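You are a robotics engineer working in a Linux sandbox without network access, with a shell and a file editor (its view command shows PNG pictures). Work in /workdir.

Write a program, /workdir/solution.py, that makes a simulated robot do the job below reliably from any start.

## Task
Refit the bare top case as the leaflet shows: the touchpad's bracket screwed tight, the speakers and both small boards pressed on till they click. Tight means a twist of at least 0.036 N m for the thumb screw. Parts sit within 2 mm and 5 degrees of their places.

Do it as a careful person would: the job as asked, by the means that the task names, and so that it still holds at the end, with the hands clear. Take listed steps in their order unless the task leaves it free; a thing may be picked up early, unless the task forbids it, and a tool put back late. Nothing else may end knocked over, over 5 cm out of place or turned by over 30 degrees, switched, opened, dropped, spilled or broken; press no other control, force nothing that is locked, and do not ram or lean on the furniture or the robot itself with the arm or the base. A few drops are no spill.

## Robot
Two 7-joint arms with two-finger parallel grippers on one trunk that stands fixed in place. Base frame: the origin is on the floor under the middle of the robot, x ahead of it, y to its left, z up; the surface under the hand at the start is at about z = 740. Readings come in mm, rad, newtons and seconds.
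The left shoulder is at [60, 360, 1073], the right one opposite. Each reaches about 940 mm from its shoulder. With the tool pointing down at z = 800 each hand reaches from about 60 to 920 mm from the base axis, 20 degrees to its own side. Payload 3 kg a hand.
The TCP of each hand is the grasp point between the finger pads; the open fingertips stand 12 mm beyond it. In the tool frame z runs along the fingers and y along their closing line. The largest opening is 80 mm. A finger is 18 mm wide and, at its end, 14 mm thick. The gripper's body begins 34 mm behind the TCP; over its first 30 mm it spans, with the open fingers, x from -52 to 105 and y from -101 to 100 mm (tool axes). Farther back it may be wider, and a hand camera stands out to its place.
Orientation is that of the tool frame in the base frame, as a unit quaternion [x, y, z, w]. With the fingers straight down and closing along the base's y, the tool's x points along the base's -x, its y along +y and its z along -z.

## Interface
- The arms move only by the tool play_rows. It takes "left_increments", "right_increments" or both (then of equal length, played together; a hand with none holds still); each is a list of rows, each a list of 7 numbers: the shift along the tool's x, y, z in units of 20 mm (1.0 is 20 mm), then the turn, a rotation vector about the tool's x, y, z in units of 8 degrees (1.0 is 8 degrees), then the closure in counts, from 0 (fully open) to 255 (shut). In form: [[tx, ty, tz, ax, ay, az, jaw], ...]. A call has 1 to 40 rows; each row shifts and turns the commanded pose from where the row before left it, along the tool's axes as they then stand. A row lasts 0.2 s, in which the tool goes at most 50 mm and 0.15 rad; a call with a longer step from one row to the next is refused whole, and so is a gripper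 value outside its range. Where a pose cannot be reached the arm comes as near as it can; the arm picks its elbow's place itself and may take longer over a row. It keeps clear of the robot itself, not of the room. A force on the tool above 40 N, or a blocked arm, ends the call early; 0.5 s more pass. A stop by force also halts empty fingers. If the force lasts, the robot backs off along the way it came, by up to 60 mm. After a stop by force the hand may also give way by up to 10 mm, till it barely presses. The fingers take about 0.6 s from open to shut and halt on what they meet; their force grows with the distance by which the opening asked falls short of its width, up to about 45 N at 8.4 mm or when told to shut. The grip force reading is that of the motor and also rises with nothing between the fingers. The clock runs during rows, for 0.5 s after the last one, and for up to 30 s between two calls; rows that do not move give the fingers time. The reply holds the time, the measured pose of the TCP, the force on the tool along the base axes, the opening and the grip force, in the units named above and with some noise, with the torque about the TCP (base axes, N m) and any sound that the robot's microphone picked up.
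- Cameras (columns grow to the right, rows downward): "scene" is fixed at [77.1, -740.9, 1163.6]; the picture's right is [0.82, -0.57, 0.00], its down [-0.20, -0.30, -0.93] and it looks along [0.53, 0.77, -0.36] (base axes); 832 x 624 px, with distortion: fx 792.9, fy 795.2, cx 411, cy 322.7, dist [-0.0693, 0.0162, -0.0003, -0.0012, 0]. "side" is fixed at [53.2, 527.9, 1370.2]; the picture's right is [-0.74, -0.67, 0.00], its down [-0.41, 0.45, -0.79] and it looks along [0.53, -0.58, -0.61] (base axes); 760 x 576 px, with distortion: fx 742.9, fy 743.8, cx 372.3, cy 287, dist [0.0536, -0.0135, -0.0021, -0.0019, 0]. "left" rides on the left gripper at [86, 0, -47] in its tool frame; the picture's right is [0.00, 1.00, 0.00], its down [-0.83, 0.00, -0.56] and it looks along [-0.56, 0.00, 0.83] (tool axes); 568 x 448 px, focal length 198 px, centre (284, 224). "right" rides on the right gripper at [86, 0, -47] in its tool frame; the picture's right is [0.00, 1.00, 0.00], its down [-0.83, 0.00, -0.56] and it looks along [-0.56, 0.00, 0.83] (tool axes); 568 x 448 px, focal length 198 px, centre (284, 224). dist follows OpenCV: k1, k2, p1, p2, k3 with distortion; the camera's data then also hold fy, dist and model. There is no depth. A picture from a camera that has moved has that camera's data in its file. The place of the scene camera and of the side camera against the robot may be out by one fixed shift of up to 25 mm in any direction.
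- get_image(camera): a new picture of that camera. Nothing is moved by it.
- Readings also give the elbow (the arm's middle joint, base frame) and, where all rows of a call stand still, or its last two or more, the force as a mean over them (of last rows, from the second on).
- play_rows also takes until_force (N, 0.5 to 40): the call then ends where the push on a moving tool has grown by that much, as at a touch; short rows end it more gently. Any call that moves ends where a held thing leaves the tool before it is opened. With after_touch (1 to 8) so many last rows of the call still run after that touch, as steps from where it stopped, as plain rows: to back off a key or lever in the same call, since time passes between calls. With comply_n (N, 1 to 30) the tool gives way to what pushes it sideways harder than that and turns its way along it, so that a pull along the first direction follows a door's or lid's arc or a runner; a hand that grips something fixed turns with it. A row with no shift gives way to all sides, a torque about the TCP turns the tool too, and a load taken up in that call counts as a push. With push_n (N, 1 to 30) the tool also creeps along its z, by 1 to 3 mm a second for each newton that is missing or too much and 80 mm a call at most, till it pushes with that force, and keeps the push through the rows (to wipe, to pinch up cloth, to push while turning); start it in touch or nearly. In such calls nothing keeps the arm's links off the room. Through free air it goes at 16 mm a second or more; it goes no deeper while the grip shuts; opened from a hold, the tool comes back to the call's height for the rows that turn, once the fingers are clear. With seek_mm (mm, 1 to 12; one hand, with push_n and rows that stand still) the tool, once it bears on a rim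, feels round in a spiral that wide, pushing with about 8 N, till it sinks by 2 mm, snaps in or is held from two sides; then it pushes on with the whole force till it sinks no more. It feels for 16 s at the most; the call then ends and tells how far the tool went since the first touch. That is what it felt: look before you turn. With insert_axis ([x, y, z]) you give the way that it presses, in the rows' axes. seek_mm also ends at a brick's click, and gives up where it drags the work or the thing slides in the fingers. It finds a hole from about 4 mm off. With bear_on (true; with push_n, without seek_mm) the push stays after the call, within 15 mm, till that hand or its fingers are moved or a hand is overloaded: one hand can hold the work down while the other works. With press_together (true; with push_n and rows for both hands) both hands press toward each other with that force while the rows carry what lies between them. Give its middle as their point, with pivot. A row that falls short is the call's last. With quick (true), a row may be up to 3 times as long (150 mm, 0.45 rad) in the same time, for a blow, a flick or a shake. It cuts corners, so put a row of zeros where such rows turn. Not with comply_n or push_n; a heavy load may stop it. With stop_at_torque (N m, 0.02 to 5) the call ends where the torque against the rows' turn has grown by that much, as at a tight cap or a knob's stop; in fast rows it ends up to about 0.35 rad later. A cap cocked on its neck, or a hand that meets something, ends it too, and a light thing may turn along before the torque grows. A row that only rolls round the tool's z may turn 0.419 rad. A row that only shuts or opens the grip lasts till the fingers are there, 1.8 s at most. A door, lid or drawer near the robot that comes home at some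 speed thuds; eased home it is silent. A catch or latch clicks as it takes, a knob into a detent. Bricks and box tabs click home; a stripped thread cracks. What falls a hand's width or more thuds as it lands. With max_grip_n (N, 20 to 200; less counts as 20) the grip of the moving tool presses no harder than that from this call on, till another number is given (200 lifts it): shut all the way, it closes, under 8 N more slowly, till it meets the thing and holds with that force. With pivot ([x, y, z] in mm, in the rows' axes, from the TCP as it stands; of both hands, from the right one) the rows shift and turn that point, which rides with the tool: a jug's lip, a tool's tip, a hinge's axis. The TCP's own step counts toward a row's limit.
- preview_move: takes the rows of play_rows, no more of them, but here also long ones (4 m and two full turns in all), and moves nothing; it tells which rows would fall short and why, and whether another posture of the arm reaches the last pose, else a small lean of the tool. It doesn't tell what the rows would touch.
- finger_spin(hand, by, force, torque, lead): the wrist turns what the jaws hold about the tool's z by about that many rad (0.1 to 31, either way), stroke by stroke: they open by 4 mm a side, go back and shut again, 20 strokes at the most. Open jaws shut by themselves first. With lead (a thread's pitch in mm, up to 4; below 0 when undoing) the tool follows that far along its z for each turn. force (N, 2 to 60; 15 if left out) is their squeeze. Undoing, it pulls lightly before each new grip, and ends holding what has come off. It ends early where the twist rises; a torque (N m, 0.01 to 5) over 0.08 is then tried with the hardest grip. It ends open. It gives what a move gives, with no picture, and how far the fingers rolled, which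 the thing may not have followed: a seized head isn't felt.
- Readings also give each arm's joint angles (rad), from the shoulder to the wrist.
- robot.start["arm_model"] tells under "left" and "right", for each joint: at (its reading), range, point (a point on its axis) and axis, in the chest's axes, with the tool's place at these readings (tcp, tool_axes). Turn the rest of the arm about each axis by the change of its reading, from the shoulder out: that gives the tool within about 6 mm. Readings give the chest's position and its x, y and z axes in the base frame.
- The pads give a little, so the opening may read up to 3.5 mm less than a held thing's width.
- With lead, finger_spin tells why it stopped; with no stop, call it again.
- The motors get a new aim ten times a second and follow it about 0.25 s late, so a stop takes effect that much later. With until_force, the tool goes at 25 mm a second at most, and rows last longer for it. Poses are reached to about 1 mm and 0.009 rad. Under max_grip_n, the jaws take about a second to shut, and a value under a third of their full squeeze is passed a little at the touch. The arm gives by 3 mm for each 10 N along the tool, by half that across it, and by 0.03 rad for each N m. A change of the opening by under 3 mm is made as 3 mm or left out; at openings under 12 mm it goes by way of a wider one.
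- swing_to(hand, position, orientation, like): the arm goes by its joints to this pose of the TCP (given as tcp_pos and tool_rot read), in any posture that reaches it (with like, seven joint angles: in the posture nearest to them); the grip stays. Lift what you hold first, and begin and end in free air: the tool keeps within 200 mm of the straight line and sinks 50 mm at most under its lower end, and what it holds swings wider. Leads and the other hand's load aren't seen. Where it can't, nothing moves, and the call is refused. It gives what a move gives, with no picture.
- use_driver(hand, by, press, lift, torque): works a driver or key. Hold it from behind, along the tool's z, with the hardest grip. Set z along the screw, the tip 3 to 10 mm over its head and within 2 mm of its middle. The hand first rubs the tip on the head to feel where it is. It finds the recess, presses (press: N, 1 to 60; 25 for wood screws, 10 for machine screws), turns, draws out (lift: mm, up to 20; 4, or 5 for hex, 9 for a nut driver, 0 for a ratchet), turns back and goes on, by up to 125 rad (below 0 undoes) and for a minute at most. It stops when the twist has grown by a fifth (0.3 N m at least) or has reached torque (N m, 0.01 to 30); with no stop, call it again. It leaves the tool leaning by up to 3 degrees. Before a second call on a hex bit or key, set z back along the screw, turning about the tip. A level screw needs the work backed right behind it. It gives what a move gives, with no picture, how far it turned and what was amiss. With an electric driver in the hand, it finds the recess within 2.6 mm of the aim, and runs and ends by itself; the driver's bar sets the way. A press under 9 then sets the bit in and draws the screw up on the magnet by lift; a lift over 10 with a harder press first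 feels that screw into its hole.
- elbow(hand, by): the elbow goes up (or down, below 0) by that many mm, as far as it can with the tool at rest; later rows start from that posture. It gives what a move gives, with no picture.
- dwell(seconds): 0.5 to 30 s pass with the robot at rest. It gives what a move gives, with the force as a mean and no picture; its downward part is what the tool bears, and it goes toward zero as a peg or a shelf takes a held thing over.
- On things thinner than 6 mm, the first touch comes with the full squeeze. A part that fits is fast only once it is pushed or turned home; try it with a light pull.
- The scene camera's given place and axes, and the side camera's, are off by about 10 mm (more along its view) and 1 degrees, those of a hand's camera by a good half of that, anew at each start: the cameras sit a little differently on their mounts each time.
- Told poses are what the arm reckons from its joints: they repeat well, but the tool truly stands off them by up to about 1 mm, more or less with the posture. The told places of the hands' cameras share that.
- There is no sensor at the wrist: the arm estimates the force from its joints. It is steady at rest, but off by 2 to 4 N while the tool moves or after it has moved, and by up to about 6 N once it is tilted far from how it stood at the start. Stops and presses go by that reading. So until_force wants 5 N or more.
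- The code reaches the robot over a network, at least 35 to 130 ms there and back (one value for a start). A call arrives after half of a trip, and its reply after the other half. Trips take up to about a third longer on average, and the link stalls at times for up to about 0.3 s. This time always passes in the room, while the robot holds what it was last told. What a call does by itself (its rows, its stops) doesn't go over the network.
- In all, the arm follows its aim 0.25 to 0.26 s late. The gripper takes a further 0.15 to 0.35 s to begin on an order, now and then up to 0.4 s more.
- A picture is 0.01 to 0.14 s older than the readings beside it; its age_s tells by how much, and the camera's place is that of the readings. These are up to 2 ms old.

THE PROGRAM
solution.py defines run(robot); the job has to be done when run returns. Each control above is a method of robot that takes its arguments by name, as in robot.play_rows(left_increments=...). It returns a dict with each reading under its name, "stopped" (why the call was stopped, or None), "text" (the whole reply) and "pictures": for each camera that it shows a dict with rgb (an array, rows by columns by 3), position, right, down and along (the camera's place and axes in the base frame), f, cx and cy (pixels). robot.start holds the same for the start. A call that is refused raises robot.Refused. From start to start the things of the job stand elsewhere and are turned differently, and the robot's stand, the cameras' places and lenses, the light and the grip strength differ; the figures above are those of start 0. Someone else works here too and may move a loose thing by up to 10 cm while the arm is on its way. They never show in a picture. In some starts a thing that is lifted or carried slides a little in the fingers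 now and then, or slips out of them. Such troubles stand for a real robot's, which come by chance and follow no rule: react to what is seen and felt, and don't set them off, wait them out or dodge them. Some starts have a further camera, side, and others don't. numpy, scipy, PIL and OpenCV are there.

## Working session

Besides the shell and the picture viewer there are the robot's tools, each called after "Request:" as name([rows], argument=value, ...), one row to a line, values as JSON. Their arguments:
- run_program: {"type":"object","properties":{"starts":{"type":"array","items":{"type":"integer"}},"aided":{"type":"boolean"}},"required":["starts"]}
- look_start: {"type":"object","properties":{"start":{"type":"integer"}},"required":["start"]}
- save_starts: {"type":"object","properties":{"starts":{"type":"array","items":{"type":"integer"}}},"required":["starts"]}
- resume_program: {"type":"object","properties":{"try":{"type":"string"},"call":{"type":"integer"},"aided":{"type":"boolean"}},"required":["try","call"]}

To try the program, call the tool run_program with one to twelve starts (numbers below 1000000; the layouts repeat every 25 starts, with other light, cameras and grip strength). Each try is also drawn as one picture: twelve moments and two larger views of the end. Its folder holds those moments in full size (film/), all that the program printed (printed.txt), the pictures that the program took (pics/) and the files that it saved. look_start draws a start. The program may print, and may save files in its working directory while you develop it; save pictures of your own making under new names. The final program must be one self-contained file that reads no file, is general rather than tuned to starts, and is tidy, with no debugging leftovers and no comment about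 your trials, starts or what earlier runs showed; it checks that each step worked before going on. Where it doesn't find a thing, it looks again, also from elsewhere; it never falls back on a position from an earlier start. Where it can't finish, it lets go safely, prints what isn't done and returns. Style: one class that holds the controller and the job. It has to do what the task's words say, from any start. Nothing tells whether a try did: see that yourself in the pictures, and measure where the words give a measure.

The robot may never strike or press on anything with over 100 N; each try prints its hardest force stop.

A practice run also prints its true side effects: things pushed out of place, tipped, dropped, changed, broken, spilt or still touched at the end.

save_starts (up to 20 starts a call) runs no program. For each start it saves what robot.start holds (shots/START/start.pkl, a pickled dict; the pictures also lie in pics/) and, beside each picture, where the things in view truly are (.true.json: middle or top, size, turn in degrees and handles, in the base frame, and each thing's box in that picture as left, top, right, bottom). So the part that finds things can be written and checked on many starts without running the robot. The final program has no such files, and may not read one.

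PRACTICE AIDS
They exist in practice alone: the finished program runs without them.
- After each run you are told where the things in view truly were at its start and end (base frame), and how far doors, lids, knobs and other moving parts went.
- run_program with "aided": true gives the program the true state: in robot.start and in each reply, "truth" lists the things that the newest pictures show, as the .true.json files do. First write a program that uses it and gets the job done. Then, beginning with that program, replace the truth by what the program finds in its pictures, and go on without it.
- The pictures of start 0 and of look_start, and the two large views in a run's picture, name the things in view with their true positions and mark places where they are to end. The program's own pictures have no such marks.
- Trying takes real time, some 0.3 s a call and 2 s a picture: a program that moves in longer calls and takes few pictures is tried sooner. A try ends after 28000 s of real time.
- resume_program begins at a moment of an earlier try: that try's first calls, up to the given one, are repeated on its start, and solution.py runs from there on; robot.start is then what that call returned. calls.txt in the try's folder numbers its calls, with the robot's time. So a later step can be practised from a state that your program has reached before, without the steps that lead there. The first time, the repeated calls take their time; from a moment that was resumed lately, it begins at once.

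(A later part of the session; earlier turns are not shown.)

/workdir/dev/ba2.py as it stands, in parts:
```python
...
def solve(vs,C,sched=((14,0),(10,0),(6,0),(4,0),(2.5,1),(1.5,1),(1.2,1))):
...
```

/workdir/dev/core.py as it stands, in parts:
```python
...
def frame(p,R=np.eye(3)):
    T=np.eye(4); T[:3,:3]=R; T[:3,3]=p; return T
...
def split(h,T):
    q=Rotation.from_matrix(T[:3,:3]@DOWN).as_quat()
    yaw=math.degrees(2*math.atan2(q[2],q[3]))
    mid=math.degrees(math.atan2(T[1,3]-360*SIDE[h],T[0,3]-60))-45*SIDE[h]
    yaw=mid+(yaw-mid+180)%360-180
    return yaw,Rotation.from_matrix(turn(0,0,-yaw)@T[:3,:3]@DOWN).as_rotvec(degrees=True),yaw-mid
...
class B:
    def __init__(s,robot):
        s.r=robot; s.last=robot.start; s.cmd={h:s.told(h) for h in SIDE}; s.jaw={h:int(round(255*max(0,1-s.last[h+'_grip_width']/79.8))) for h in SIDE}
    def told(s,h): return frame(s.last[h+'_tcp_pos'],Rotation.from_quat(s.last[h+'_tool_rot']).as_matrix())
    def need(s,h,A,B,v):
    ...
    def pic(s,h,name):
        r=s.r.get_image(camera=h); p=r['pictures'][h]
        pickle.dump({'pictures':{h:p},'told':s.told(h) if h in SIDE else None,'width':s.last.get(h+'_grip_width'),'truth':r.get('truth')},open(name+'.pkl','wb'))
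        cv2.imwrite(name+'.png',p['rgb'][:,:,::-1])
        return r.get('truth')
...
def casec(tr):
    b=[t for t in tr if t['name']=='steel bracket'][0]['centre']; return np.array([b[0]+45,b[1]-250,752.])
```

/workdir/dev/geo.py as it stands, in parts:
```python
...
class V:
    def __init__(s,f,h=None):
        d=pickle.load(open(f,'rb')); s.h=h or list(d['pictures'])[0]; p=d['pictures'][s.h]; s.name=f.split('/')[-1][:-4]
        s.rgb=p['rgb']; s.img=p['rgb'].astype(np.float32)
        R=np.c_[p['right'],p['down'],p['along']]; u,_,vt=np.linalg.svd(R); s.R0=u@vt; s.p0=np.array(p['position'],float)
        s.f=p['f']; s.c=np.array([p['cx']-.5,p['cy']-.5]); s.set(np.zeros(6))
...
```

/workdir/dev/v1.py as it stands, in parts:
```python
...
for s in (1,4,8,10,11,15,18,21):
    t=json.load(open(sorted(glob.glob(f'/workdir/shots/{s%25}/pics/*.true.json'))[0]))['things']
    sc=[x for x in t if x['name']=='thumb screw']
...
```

View /workdir/pics/a.png

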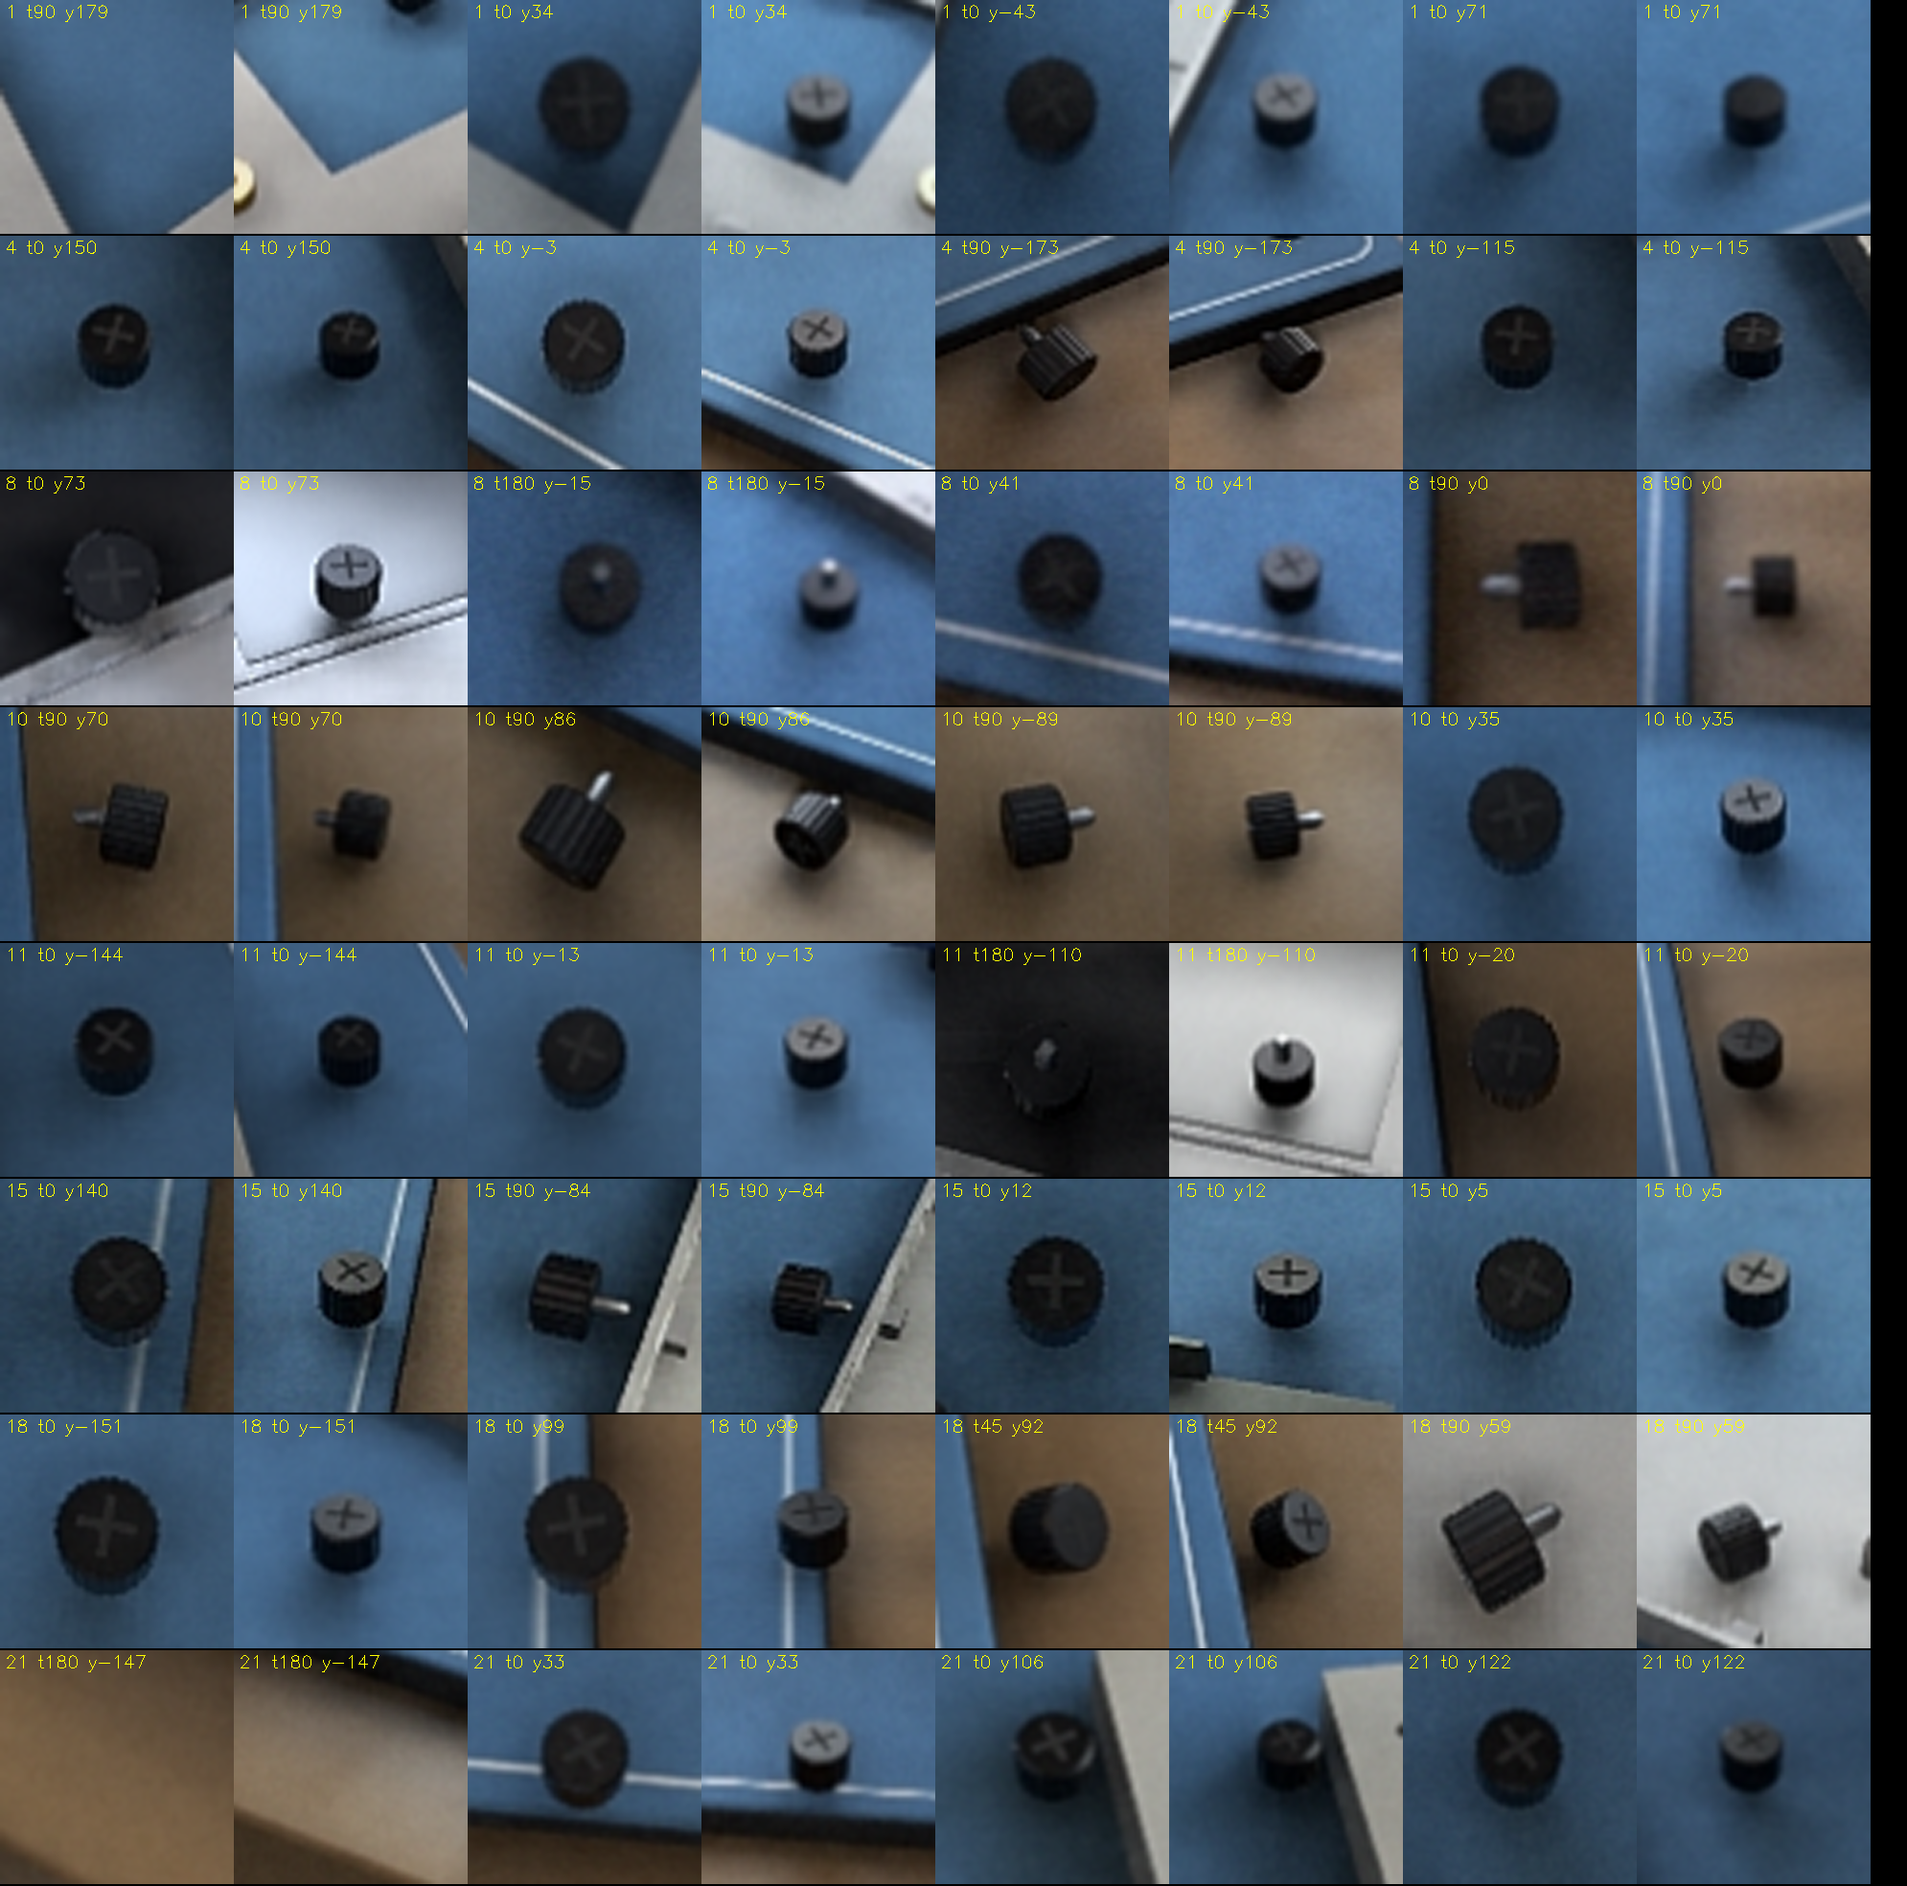

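```bash
mkdir -p /workdir/src; cd /workdir/src; cat > a_geometry.py <<'EOF'
import math
from types import SimpleNamespace as Record

import cv2
import numpy as np
from scipy import fft
from scipy.spatial.transform import Rotation


# ---------------------------------------------------------------- poses (mm, degrees)

def turn(*vector):
    """Rotation matrix of a rotation vector."""
    return cv2.Rodrigues(np.radians(np.array(vector, float)))[0]


def pose(position=(0, 0, 0), rotation=np.eye(3)):
    matrix = np.eye(4)
    matrix[:3, :3], matrix[:3, 3] = rotation, position
    return matrix


def level(x, y, z, yaw=0):
    return pose((x, y, z), turn(0, 0, yaw))


def nudge(six):
    """Pose of a shift and a rotation vector."""
    return pose(six[:3], turn(*six[3:6]))


def six_of(matrix):
    return np.r_[matrix[:3, 3], Rotation.from_matrix(matrix[:3, :3]).as_rotvec(degrees=True)]


def inverse(matrix):
    return pose(-matrix[:3, 3] @ matrix[:3, :3], matrix[:3, :3].T)


def moved(matrix, points):
    return np.asarray(points, float) @ matrix[:3, :3].T + matrix[:3, 3]


def raised(matrix, height):
    return pose((0, 0, height)) @ matrix


def heading(matrix):
    return math.degrees(math.atan2(matrix[1, 0] - matrix[0, 1], matrix[0, 0] + matrix[1, 1]))


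def tilt(matrix):
    return math.degrees(math.acos(np.clip(matrix[2, 2], -1, 1)))


def wrapped(angle, period=360):
    return (angle + period / 2) % period - period / 2


def apart(a, b):
    """Distance of two poses as seen from above."""
    return math.hypot(*(a[:2, 3] - b[:2, 3]))

EOF
cat > b_shapes.py <<'EOF'

# ---------------------------------------------------------------- shapes
# A shape is a list of solids and of points on its edges. A solid is (x, y, half length, half
# width, bottom, top, round); an edge point is (place, direction, side it is seen from).

def line(a, b, seen_from=(0, 0, 0), step=2.0):
    a, b = np.array(a, float), np.array(b, float)
    length = np.linalg.norm(b - a)
    count = max(2, round(length / step))
    along = np.arange(1, count + 1)[:, None] / (count + 1)
    return np.hstack([a + along * (b - a), np.tile(np.r_[(b - a) / length, seen_from], (count, 1))])


def outline(x, y, a, b, z, side=0, step=2.0):
    """A rectangle; side 1 keeps the edges that face the eye, side -1 the others."""
    corners = np.array([(x - a, y - b, z), (x + a, y - b, z), (x + a, y + b, z), (x - a, y + b, z)])
    outward = side * np.array([(0, -1, 0), (1, 0, 0), (0, 1, 0), (-1, 0, 0)])
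    return np.vstack([line(corners[i], corners[(i + 1) % 4], outward[i], step) for i in range(4)])


def circle(x, y, radius, z, side=0, count=None):
    angle = np.linspace(0, 2 * np.pi, count or max(10, round(4 * radius)), endpoint=False)
    cos, sin, zero = np.cos(angle), np.sin(angle), 0 * angle
    return np.c_[x + radius * cos, y + radius * sin, z + zero, -sin, cos, zero, side * cos, side * sin, zero]


def mark(*edges):
    return [], np.vstack(edges)


def plate(x, y, a, b, bottom, top, step=2.0):
    """A box so thin that the two edges of a side merge in a picture."""
    edges = [outline(x, y, a, b, top, -1, step), outline(x, y, a, b, (bottom + top) / 2, 1, step)]
    return [(x, y, a, b, bottom, top, 0)], np.vstack(edges)


def block(x, y, a, b, bottom, top, step=2.0):
    edges = [outline(x, y, a, b, top, 0, step), outline(x, y, a, b, bottom, 1, step)]
    edges += [line((x + i * a, y + j * b, bottom), (x + i * a, y + j * b, top)) for i in (-1, 1) for j in (-1, 1)]
    return [(x, y, a, b, bottom, top, 0)], np.vstack(edges)


def flange(x, half, bottom, top):
    edges = [line((x, -half, top), (x, half, top), step=4)]
    edges += [line((x, y, bottom), (x, y, top)) for y in (-half, half)]
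    return [(x, 0, 0.5, half, bottom, top, 0)], np.vstack(edges)


def drum(x, y, radius, bottom, top, count=None):
    edges = [circle(x, y, radius, top, 0, count), circle(x, y, radius, bottom, 0, count)]
    return [(x, y, radius, radius, bottom, top, 1)], np.vstack(edges)


def solid(x, y, a, b, bottom, top, is_round=0):
    return [(x, y, a, b, bottom, top, is_round)], np.zeros((0, 9))


def stadium(radius, straight, z):
    ends = circle(0, 0, radius, z, count=18)
    ends[:, 1] += straight * np.sign(ends[:, 1])
    return np.vstack([ends] + [line((x, -straight, z), (x, straight, z)) for x in (-radius, radius)])


def shape(*pieces, flanks=False):
    return Record(solids=np.array([s for piece in pieces for s in piece[0]], float).reshape(-1, 7),
                  edges=np.vstack([piece[1] for piece in pieces]), flanks=flanks)


def hidden(solids, eye, points):
    """Which points lie behind or inside one of the solids, as seen from the eye."""
    ray = (points - eye)[:, None, :]
    ray = np.where(np.abs(ray) < 1e-6, 1e-6, ray)
    middle = np.c_[solids[:, :2], solids[:, 4:6].mean(1)] - eye
    half = np.c_[solids[:, 2:4], (solids[:, 5] - solids[:, 4]) / 2] - 0.08
    enter = (middle / ray - half / np.abs(ray)).max(2)
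    leave = (middle / ray + half / np.abs(ray)).min(2)
    square = (ray[..., :2] ** 2).sum(2)
    nearest = (ray[..., :2] * middle[:, :2]).sum(2) / square
    chord = np.sqrt(np.maximum(nearest ** 2 - ((middle[:, :2] ** 2).sum(1) - half[:, 0] ** 2) / square, 0))
    is_round = solids[:, 6] > 0
    enter = np.where(is_round, np.maximum(enter, nearest - chord), enter)
    leave = np.where(is_round, np.minimum(leave, nearest + chord), leave)
    return ((enter < leave) & (enter < 1) & (leave > 0)).any(1)


def contour(form, eye):
    """Places and directions of the edge points that an eye sees, in the shape's frame."""
    edges = [form.edges]
    for x, y, radius, _, bottom, top, is_round in form.solids if form.flanks else ():
        distance = math.hypot(eye[0] - x, eye[1] - y)
        if is_round and distance > 2 * radius:
            for sign in (-1, 1):
                angle = math.atan2(eye[1] - y, eye[0] - x) + sign * math.acos(radius / distance)
                at = (x + radius * math.cos(angle), y + radius * math.sin(angle))
                edges.append(line((*at, bottom), (*at, top), step=1))
    edges = np.vstack(edges)
    edges = edges[((eye - edges[:, :3]) * edges[:, 6:]).sum(1) >= 0]
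    if len(form.solids):
        edges = edges[~hidden(form.solids, eye, edges[:, :3])]
    return edges[:, :3], edges[:, 3:6]

EOF
cat > d_vision.py <<'EOF'

# ---------------------------------------------------------------- vision
# A view holds a picture, its lens, the camera's pose, and the poses and solids that block its sight.

def project(view, points):
    """Pixels of points given in the camera's frame."""
    return view.centre + view.focal * points[..., :2] / np.maximum(points[..., 2:], 1)


def sample(image, pixels):
    flat = pixels.astype(np.float32).reshape(pixels.shape[0], -1, 2)
    values = cv2.remap(image, flat, None, cv2.INTER_LINEAR, borderMode=cv2.BORDER_REPLICATE)
    return values.reshape(pixels.shape[:-1] + image.shape[2:])


def in_sight(view, pixels):
    """Which pixels lie in the picture and show nothing of the hand."""
    inside = ((pixels > 5) & (pixels < np.array(view.free.shape[::-1]) - 6)).all(-1)
    index = np.where(inside[..., None], pixels, 0).round().astype(int)
    return inside & view.free[index[..., 1], index[..., 0]]


def visible(view, form, to_camera, blockers=()):
    """Edge points of a shape that a view shows: places, pixels and normals in the picture."""
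    points, directions = contour(form, inverse(to_camera)[:3, 3])
    seen = moved(to_camera, points)
    pixels = project(view, seen)
    along = project(view, moved(to_camera, points + 0.1 * directions)) - pixels
    length = np.linalg.norm(along, axis=1)
    keep = in_sight(view, pixels) & (seen[:, 2] > 25) & (length > 0.02 * view.focal / np.abs(seen[:, 2]))
    for place, solids in blockers:
        to_blocker = inverse(place) @ view.camera
        keep[keep] = ~hidden(solids, to_blocker[:3, 3], moved(to_blocker, seen[keep]))
    along = along[keep] / length[keep, None]
    return points[keep], pixels[keep], along[:, ::-1] * (1, -1)


def trace(view, pixels, normals, reach):
    """The most likely edge along each normal: its offset in pixels and its contrast."""
    steps = np.arange(-reach - 1, reach + 1.01, 0.25)
    across = pixels[:, None] + steps[:, None] * normals[:, None]
    along = (normals[:, ::-1] * (1, -1))[:, None]
    profile = sum(sample(view.image, across + k * along) for k in (-0.8, 0, 0.8)) / 3
    slope = np.linalg.norm(profile[:, 4:] - profile[:, :-4], axis=2) / math.sqrt(3)
    slope = cv2.GaussianBlur(slope, (5, 1), 1.2)
    middle, steps = slope[:, 2:-2], steps[4:-4]
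    peak = (middle >= slope[:, 1:-3]) & (middle >= slope[:, 3:-1])
    merit = peak * np.sqrt(middle) * np.exp(-0.7 * (steps / reach) ** 2)
    best, row = merit.argmax(1), np.arange(len(slope))
    before, at, after = slope[row, best], slope[row, best + 2], slope[row, best + 4]
    refinement = np.clip(0.25 * (before - after) / np.minimum(before - 2 * at + after, -1e-3), -0.25, 0.25)
    return steps[best] + refinement, at * (merit[row, best] > 0)


def adjust(form, views, to_cameras, start, spread, reaches, blockers=()):
    """Fit parameters so that a shape's edges meet those in the views.

    to_cameras turns the parameters into the shape's pose in each camera; spread is how far each
    may be from zero. Gives the parameters and the share of the edges that the pictures bear out.
    """
    values, support, count = np.array(start, float), 0.0, 0
    for reach in reaches:
        matches, support, count = [], 0.0, 0
        for index, (view, to_camera) in enumerate(zip(views, to_cameras(values))):
            points, pixels, normals = visible(view, form, to_camera, blockers)
            if len(points):
                offset, contrast = trace(view, pixels, normals, reach)
                trust = np.clip((contrast - 2) / 5, 0, 1)
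                matches.append((index, points, normals, (pixels * normals).sum(1) + offset, trust))
                support += (trust * np.exp(-(offset / 0.9) ** 2)).sum()
                count += len(points)
        if count < 12:
            return values, 0.0

        def errors(trial):
            poses = to_cameras(trial)
            return np.concatenate([(project(views[i], moved(poses[i], points)) * normals).sum(1) - found
                                   for i, points, normals, found, _ in matches])

        trust = np.concatenate([match[4] for match in matches])
        error = errors(values)
        slopes = np.stack([(errors(values + step) - error) / 0.01 for step in 0.01 * np.eye(len(values))], 1)
        change, stiffness = np.zeros(len(values)), 1 / np.square(spread)
        for width in (reach / 2, reach / 3, reach / 4, reach / 4):
            weight = trust / (1 + ((error + slopes @ change) / width) ** 2) / max(1, reach / 2) ** 2
            change = -np.linalg.solve(slopes.T @ (slopes * weight[:, None]) + np.diag(stiffness),
                                      slopes.T @ (weight * error) + stiffness * values)
        values += change
    return values, support / count


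def fit(form, guess, views, spread, reaches=(5, 3, 2, 1.5, 1.5), blockers=()):
    """The pose near a guess at which a shape fits the views, and how well it does."""
    cameras = [inverse(view.camera) @ guess for view in views]

    def to_cameras(values):
        change = nudge(values)
        return [camera @ change for camera in cameras]

    values, support = adjust(form, views, to_cameras, np.zeros(6), np.array(spread, float), reaches, blockers)
    return guess @ nudge(values), support


def grid(area, step):
    """Points (x, y) that cover an area (x from, x to, y from, y to)."""
    xs, ys = np.arange(area[0], area[1], step), np.arange(area[2], area[3], step)
    return np.stack(np.meshgrid(xs, ys, indexing="ij"), -1).astype(float)


def plan_view(view, points, height):
    """A view laid out on a grid at some height: colours, and where the view shows them."""
    seen = moved(inverse(view.camera), np.dstack([points, np.broadcast_to(height, points.shape[:2])]))
    pixels = project(view, seen)
    return sample(view.image, pixels), in_sight(view, pixels) & (seen[..., 2] > 25)


def edge_field(views, points, height):
    """Edges of the views' plan as complex numbers whose angle is twice the edge's direction."""
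    total, weights = 0, 1e-3
    for view in views:
        colours, shown = plan_view(view, points, height)
        dx, dy = (cv2.Sobel(colours, -1, *order, scale=1 / 8) for order in ((0, 1), (1, 0)))
        doubled = ((dx + 1j * dy) ** 2).mean(2)
        offset = np.linalg.norm(points - view.camera[:2, 3], axis=2)
        above = view.camera[2, 3] - height
        weight = shown * (100 * above / (offset ** 2 + above ** 2)) ** 2
        total = total + weight * doubled / (np.abs(doubled) + 30)
        weights = weights + weight
    return total / weights


def search(form, heights, views, area, yaws, step, count):
    """The best level poses of a shape in an area; heights are (of its frame, of its main edges)."""
    base, plane = heights
    points, directions = contour(form, np.array([0, 0, 1e4]))
    keep = (np.abs(points[:, 2] - plane) < 3.1) & (np.abs(directions[:, 2]) < 0.5)
    places = (points[keep, 0] + 1j * points[keep, 1]) / step
    doubled = -(directions[keep, 0] + 1j * directions[keep, 1]) ** 2
    margin = math.ceil(np.abs(places).max()) + 2
    points = grid(np.array(area) + margin * step * np.array([-1, 1, -1, 1]), step)
    size = [fft.next_fast_len(n) for n in points.shape[:2]]
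    blur = np.exp(-12 * (fft.fftfreq(size[0])[:, None] ** 2 + fft.fftfreq(size[1]) ** 2))
    spectrum = (fft.fft2(edge_field(views, points, base + plane), size) * blur).astype(np.complex64)
    points = points[margin:-margin, margin:-margin]
    best, best_yaw = np.zeros(points.shape[:2], np.float32), np.zeros(points.shape[:2])
    for yaw in yaws:
        spin = np.exp(1j * math.radians(yaw))
        template, turned = np.zeros(size, np.complex64), places * spin
        np.add.at(template, (turned.real.round().astype(int), turned.imag.round().astype(int)), doubled * spin ** 2)
        score = fft.ifft2(spectrum * fft.fft2(template).conj()).real[margin:, margin:] / len(places)
        score = score[:best.shape[0], :best.shape[1]]
        best_yaw[score > best] = yaw
        best = np.maximum(best, score)
    return [level(*points[i, j], base, best_yaw[i, j]) for i, j in peaks(best, round(6 / step), count)]


def peaks(score, radius, count):
    """Indices of the highest local maxima of a map."""
    score = score.astype(np.float32)
    tops = np.argwhere((score >= cv2.dilate(score, np.ones((2 * radius + 1,) * 2))) & (score > 0))
    return tops[np.argsort(-score[tops[:, 0], tops[:, 1]])[:count]]

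EOF
cat > ../dev/models.py <<'EOF'
DIMS=dict(
 touchpad=dict(fa=26,fb=46,fz=5,pa=18,pb=36,pz=6.6,ba=7,bb=7,by=18,bz=15),
 bracket=dict(a=27,b=61,t=1,hx=18,hy=54.5,hr=1.9,pr=1.7,wy=18,wa=9.8,wb=9.8,sy=-18.3,sa=2.2,sb=18.3,fx=26.5,fh=30,fz=8),
 speaker=dict(a=8.25,b=21.5,z=9.4,r1=6.1,r2=3.4,st=7.1,gy=26.6,gr=5.7,gz=2.5,hr=1.8,g0=0),
 power=dict(a=9,b=22,t=1.6,hy=17,hr=1.8,ba=6.5,bb=6.5,by=4.5,bz=9.1,ky=-8,ka=3,kz=3.6),
 port=dict(a=12,b=26,t=1.6,hy=21,hr=1.8,ba=6.5,bb=7.5,by=-7.5,bz=8.6,ky=10,ka=7,kb=3,kz=5),
 bar=dict(a=8,b=85,t=1,hy=78,hr=2.2,fx=7.5,fh=60,fz=8),
 screw=dict(r=5,z0=-3.2,z1=3.2,sr=1.2,tip=-7.9))
def build(n,d):
    d=Record(**d); pm=(-1,1)
    if n=='touchpad': return shape(plate(0,0,d.fa,d.fb,d.fz-1,d.fz,3),plate(0,0,d.pa,d.pb,d.fz,d.pz,3),block(0,d.by,d.ba,d.bb,d.pz,d.bz),solid(0,0,22,41,0,4))
    if n=='bracket': return shape(plate(0,0,d.a,d.b,0,d.t,4),*[flange(s*d.fx,d.fh,d.t,d.fz) for s in pm],mark(outline(0,d.wy,d.wa,d.wb,d.t),outline(0,d.sy,d.sa,d.sb,d.t,step=3),*[circle(x,s*d.hy,d.hr if x else d.pr,d.t) for x in(-d.hx,0,d.hx) for s in pm]))
    if n=='speaker': return shape(block(0,0,d.a,d.b,0,d.z),mark(stadium(d.r1,d.st,d.z),stadium(d.r2,d.st,d.z),*[circle(0,s*d.gy,d.hr,d.gz) for s in pm]),*[drum(0,s*d.gy,d.gr,d.g0,d.gz) for s in pm])
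    if n=='power': return shape(plate(0,0,d.a,d.b,0,d.t),block(0,d.by,d.ba,d.bb,d.t,d.bz),plate(0,d.ky,d.ka,d.ka,d.t,d.kz),mark(*[circle(0,s*d.hy,d.hr,d.t) for s in pm]))
    if n=='port': return shape(plate(0,0,d.a,d.b,0,d.t),block(0,d.by,d.ba,d.bb,d.t,d.bz),block(0,d.ky,d.ka,d.kb,d.t,d.kz),mark(*[circle(0,s*d.hy,d.hr,d.t) for s in pm]))
    if n=='bar': return shape(plate(0,0,d.a,d.b,0,d.t,4),*[flange(s*d.fx,d.fh,d.t,d.fz) for s in pm],mark(*[circle(0,s*d.hy,d.hr,d.t,count=16) for s in pm]))
    if n=='screw': return shape(drum(0,0,d.r,d.z0,d.z1,28),drum(0,0,d.sr,d.tip,d.z0,4),flanks=True)
CASE=shape(mark(outline(35.95,0,44.03,131.05,0.5,step=4),outline(16.48,-1.27,17.85,66.9,0.9,step=3),outline(66.67,43.25,6.5,9.3,0.9),
    outline(-50.1,0,22.35,41.4,0,1,3),outline(0,0,93.6,143.6,3.7,-1,5),*[circle(-50.1+x,y,3.5,2.7,-1,16) for x in(-18,18) for y in(-54.5,54.5)],*[circle(-50.1+x,y,1.25,2.7,0,8) for x in(-18,18) for y in(-54.5,54.5)]))
EOF
cat > ../dev/lib.py <<'EOF'
import pickle,glob,json,sys,time
for f in ('a_geometry','b_shapes','d_vision'): exec(open(f'/workdir/src/{f}.py').read())
exec(open('/workdir/dev/models.py').read())
np.set_printoptions(suppress=True,linewidth=200,precision=2)
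CAM=np.array([86.,0,-47]); al=np.array([-0.5623,0,0.8269]); al/=np.linalg.norm(al)
NOM=pose(CAM,np.c_[[0,1,0],np.cross(al,[0,1,0]),al])
def handmask(view,mount,width):
    to=inverse(NOM@mount); m=np.ones(view.image.shape[:2],np.uint8); w=width/2
    hulls=[[(x,y,z) for x in(-33,33) for y in(-102,102) for z in(-33,-50)]]
    for s in(-1,1):
        hulls.append([(x,s*(w+y),z) for x in(-10,10) for y,z in((-.7,13),(15,13),(-.7,-10),(19,-10))])
        hulls.append([(x,s*(w+y),z) for x in(-12,12) for y,z in((16,-2),(4,-8),(20,-36),(43,-33))])
    for hh in hulls: cv2.fillConvexPoly(m,cv2.convexHull(project(view,moved(to,hh)).round().astype(np.int32)),0)
    return m>0
def load(f,h=None):
    d=pickle.load(open(f,'rb')); h=h or list(d['pictures'])[0]; p=d['pictures'][h]
    u,_,vt=np.linalg.svd(np.c_[p['right'],p['down'],p['along']]); R=u@vt
    v=Record(hand=h,name=f.split('/')[-1][:-4],rgb=p['rgb'],image=p['rgb'].astype(np.float32),focal=p['f'],centre=np.array([p['cx']-.5,p['cy']-.5]),truth=d.get('truth'))
    tcp=d['told'][:3,3] if d.get('told') is not None else d.get(h+'_tcp_pos')
    v.told=pose(p['position'] if tcp is None else tcp+R@NOM[:3,:3].T@CAM,R); v.width=d.get('width') or d.get(h+'_grip_width') or 0
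    if 'width' not in d and h+'_grip_width' not in d: v.width=80
    return setm(v,np.eye(4))
def setm(v,mount):
    v.camera=v.told@mount; v.free=handmask(v,mount,v.width); return v
def things(s):
    L={}
    for f in sorted(glob.glob(f'/workdir/shots/{s%25}/pics/*.true.json')):
        for x in json.load(open(f))['things']: L[x['name'],tuple(x['centre'])]=x
    return list(L.values())
def casec(s):
    b=[x for x in things(s) if x['name']=='steel bracket'][0]['centre']; return level(b[0]+45,b[1]-250,752.)
def overlay(v,form,T,s=4,m=12,blockers=(),txt=''):
    P,u,n=visible(v,form,inverse(v.camera)@T,blockers)
    if len(u)<3: return np.zeros((0,0,3),np.uint8)
    a=np.clip(u.min(0)-m,0,[567,447]).astype(int); b=np.clip(u.max(0)+m,0,[567,447]).astype(int)
    if s<0: s=max(1,min(8,int(-s/max(b-a))))
    im=cv2.resize(v.rgb[a[1]:b[1],a[0]:b[0],::-1],None,fx=s,fy=s,interpolation=cv2.INTER_CUBIC)
    for q in u-a: cv2.circle(im,(int(round((q[0]+.5)*s-.5)),int(round((q[1]+.5)*s-.5))),1,(0,255,255),-1)
    im=im[::-1,::-1].copy(); cv2.putText(im,txt or v.name,(3,14),0,0.5,(0,0,255),1); return im
def tile(ims,out='/workdir/pics/a.png',W=1990):
    rows=[];cur=[];w=0
    for i in ims:
        if i.size==0: continue
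        i=i[:,:W]
        if w+i.shape[1]>W: rows.append(cur);cur=[];w=0
        cur.append(i);w+=i.shape[1]
    rows.append(cur); R=[]
    for r in rows:
        H=max(i.shape[0] for i in r); x=np.hstack([cv2.copyMakeBorder(i,0,H-i.shape[0],0,0,0) for i in r]); R.append(cv2.copyMakeBorder(x,0,2,0,W-x.shape[1],0))
    cv2.imwrite(out,np.vstack(R))
EOF
cat > ../dev/t1.py <<'EOF'
from lib import *
ims=[]
for s in range(27):
    vs=[load(f'/workdir/shots/{s}/start.pkl',h) for h in('left','right')]; C=casec(s); out=[]
    for v in vs:
        t=time.time(); c=search(CASE,(752,0.5),[v],(350,950,-400,400),range(0,360,4),4,3)
        fs=[fit(CASE,g,[v],(20,20,10,1.5,1.5,5),(6,4,3,2,1.5)) for g in c]; k=int(np.argmax([f[1] for f in fs]))
        out.append(f"{k} {six_of(inverse(C)@fs[k][0]).round(0)} {[round(float(f[1]),2) for f in fs]} {time.time()-t:.1f}s")
    print(s,' | '.join(out))
v=load('/workdir/runs/008_start13/s0.pkl'); v2=load('/workdir/runs/007_start8/K1_left.pkl')
tile([cv2.resize(np.where(x.free[...,None],x.rgb,x.rgb//2+np.uint8([100,0,0]))[::-1,::-1,::-1],None,fx=1.7,fy=1.7) for x in(v,v2)])
EOF
cd ../dev; python3 t1.py
```

```text
0 0 [-0.  1.  3.  0. -0.  1.] [0.88, 0.53, 0.38] 0.1s | 0 [-3. -0. 10. -0.  0.  0.] [0.96, 0.36, 0.34] 0.1s
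1 0 [-8.  5. 10. -0. -0.  0.] [0.8, 0.35, 0.4] 0.1s | 0 [-1. -0. -4.  0. -0. -1.] [0.67, 0.38, 0.28] 0.1s
2 0 [-1.  2. -3.  1. -0.  0.] [0.86, 0.5, 0.45] 0.1s | 0 [ 4.  7.  0.  0. -0.  0.] [0.83, 0.55, 0.33] 0.1s
3 0 [ 2. -1. -5.  0. -0. -0.] [0.82, 0.52, 0.36] 0.1s | 0 [-6. -3. -4. -0.  0.  0.] [0.91, 0.48, 0.41] 0.1s
4 0 [ 7. 14. -3.  1. -2.  1.] [0.85, 0.48, 0.44] 0.1s | 0 [  2.   9. -11.   0.  -1.   0.] [0.87, 0.42, 0.51] 0.1s
5 0 [-11.   6.  -3.  -0.   1.  -0.] [0.82, 0.51, 0.35] 0.1s | 0 [-1. -0.  7. -1. -0.  0.] [0.83, 0.44, 0.27] 0.1s
6 0 [ 2.  5.  5.  0. -2.  0.] [0.85, 0.59, 0.33] 0.1s | 0 [ 1. -3. -4. -1. -0. -1.] [0.81, 0.54, 0.42] 0.1s
7 0 [  7.   3. -14.   1.  -0.  -0.] [0.82, 0.44, 0.4] 0.1s | 0 [ 1. -3.  3. -0. -1. -0.] [0.9, 0.44, 0.31] 0.1s
8 0 [-5. -1. -4.  0.  0.  0.] [0.85, 0.51, 0.34] 0.1s | 0 [ 1. -3. -6. -0. -1. -1.] [0.73, 0.47, 0.33] 0.1s
9 0 [ 8.  4. -0. -0. -1.  0.] [0.77, 0.49, 0.27] 0.1s | 0 [  1.   3. -13.   0.  -0.  -0.] [0.86, 0.53, 0.48] 0.1s
10 0 [-3.  0. -6.  0. -0. -0.] [0.93, 0.47, 0.35] 0.1s | 0 [-1.  5.  3.  1.  0. -0.] [0.77, 0.28, 0.25] 0.1s
11 0 [ 2.  4. -0.  0. -0. -0.] [0.81, 0.59, 0.33] 0.1s | 0 [-4.  6. -6. -0.  0. -0.] [0.84, 0.52, 0.35] 0.1s
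12 0 [  3.   2. -10.  -0.  -0.  -0.] [0.81, 0.58, 0.45] 0.1s | 0 [-5. -1.  7.  0. -0. -0.] [0.78, 0.29, 0.38] 0.1s
13 0 [-3.  2.  5. -0. -0. -0.] [0.87, 0.46, 0.49] 0.1s | 0 [-5. -2.  6.  0.  0.  0.] [0.84, 0.48, 0.27] 0.1s
14 0 [-8.  2.  8. -0.  1. -0.] [0.78, 0.49, 0.36] 0.1s | 0 [10.  2.  1.  0. -2. -0.] [0.69, 0.3, 0.21] 0.1s
15 0 [ 1. -4. -5. -1.  1. -0.] [0.8, 0.53, 0.42] 0.1s | 0 [ 1. -2.  5. -1. -1. -0.] [0.86, 0.51, 0.42] 0.1s
16 0 [-7. -8. -1.  0. -0.  0.] [0.85, 0.46, 0.4] 0.1s | 0 [ 1.  3.  4. -1. -1. -1.] [0.64, 0.36, 0.37] 0.1s
17 0 [-4.  1. -6. -0.  0.  0.] [0.91, 0.53, 0.37] 0.1s | 0 [-0. -5. -2. -0.  0.  0.] [0.8, 0.47, 0.26] 0.1s
18 0 [-9. -4.  3. -1.  1. -0.] [0.85, 0.48, 0.32] 0.1s | 0 [-1. -1.  3. -0. -1. -0.] [0.88, 0.53, 0.42] 0.1s
19 0 [-5.  1. 11.  0. -0. -0.] [0.89, 0.57, 0.42] 0.1s | 0 [ -4. -11.  -4.  -0.  -0.  -1.] [0.52, 0.51, 0.43] 0.1s
20 0 [-10.  -4.   1.  -0.   0.  -0.] [0.88, 0.55, 0.38] 0.1s | 0 [ 1. -1.  8.  1. -0.  0.] [0.9, 0.52, 0.26] 0.1s
21 0 [  4.   2. -12.   0.   0.   0.] [0.86, 0.44, 0.39] 0.1s | 0 [ 6. -1.  2. -0. -1.  0.] [0.79, 0.47, 0.45] 0.1s
22 0 [  1. -10.  -3.   0.  -1.   0.] [0.79, 0.38, 0.43] 0.1s | 0 [ 3.  3. -2.  0. -1. -0.] [0.86, 0.57, 0.43] 0.1s
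23 0 [ 1.  1. -2.  1. -0.  0.] [0.86, 0.49, 0.38] 0.1s | 0 [ 5.  1.  5.  0. -1.  0.] [0.91, 0.47, 0.41] 0.1s
24 0 [ 2. -1.  3. -0. -1.  0.] [0.75, 0.47, 0.52] 0.1s | 0 [-6.  2. -1. -1. -0.  0.] [0.82, 0.48, 0.29] 0.1s
25 0 [ 7.  4. -9.  0.  0.  0.] [0.8, 0.32, 0.23] 0.1s | 0 [ 6. -1. -4. -0. -0. -1.] [0.87, 0.43, 0.37] 0.1s
26 0 [ 4.  8. -5.  0. -0.  0.] [0.79, 0.33, 0.41] 0.1s | 0 [ 2.  1.  6. -0. -0. -0.] [0.84, 0.57, 0.42] 0.1s
```

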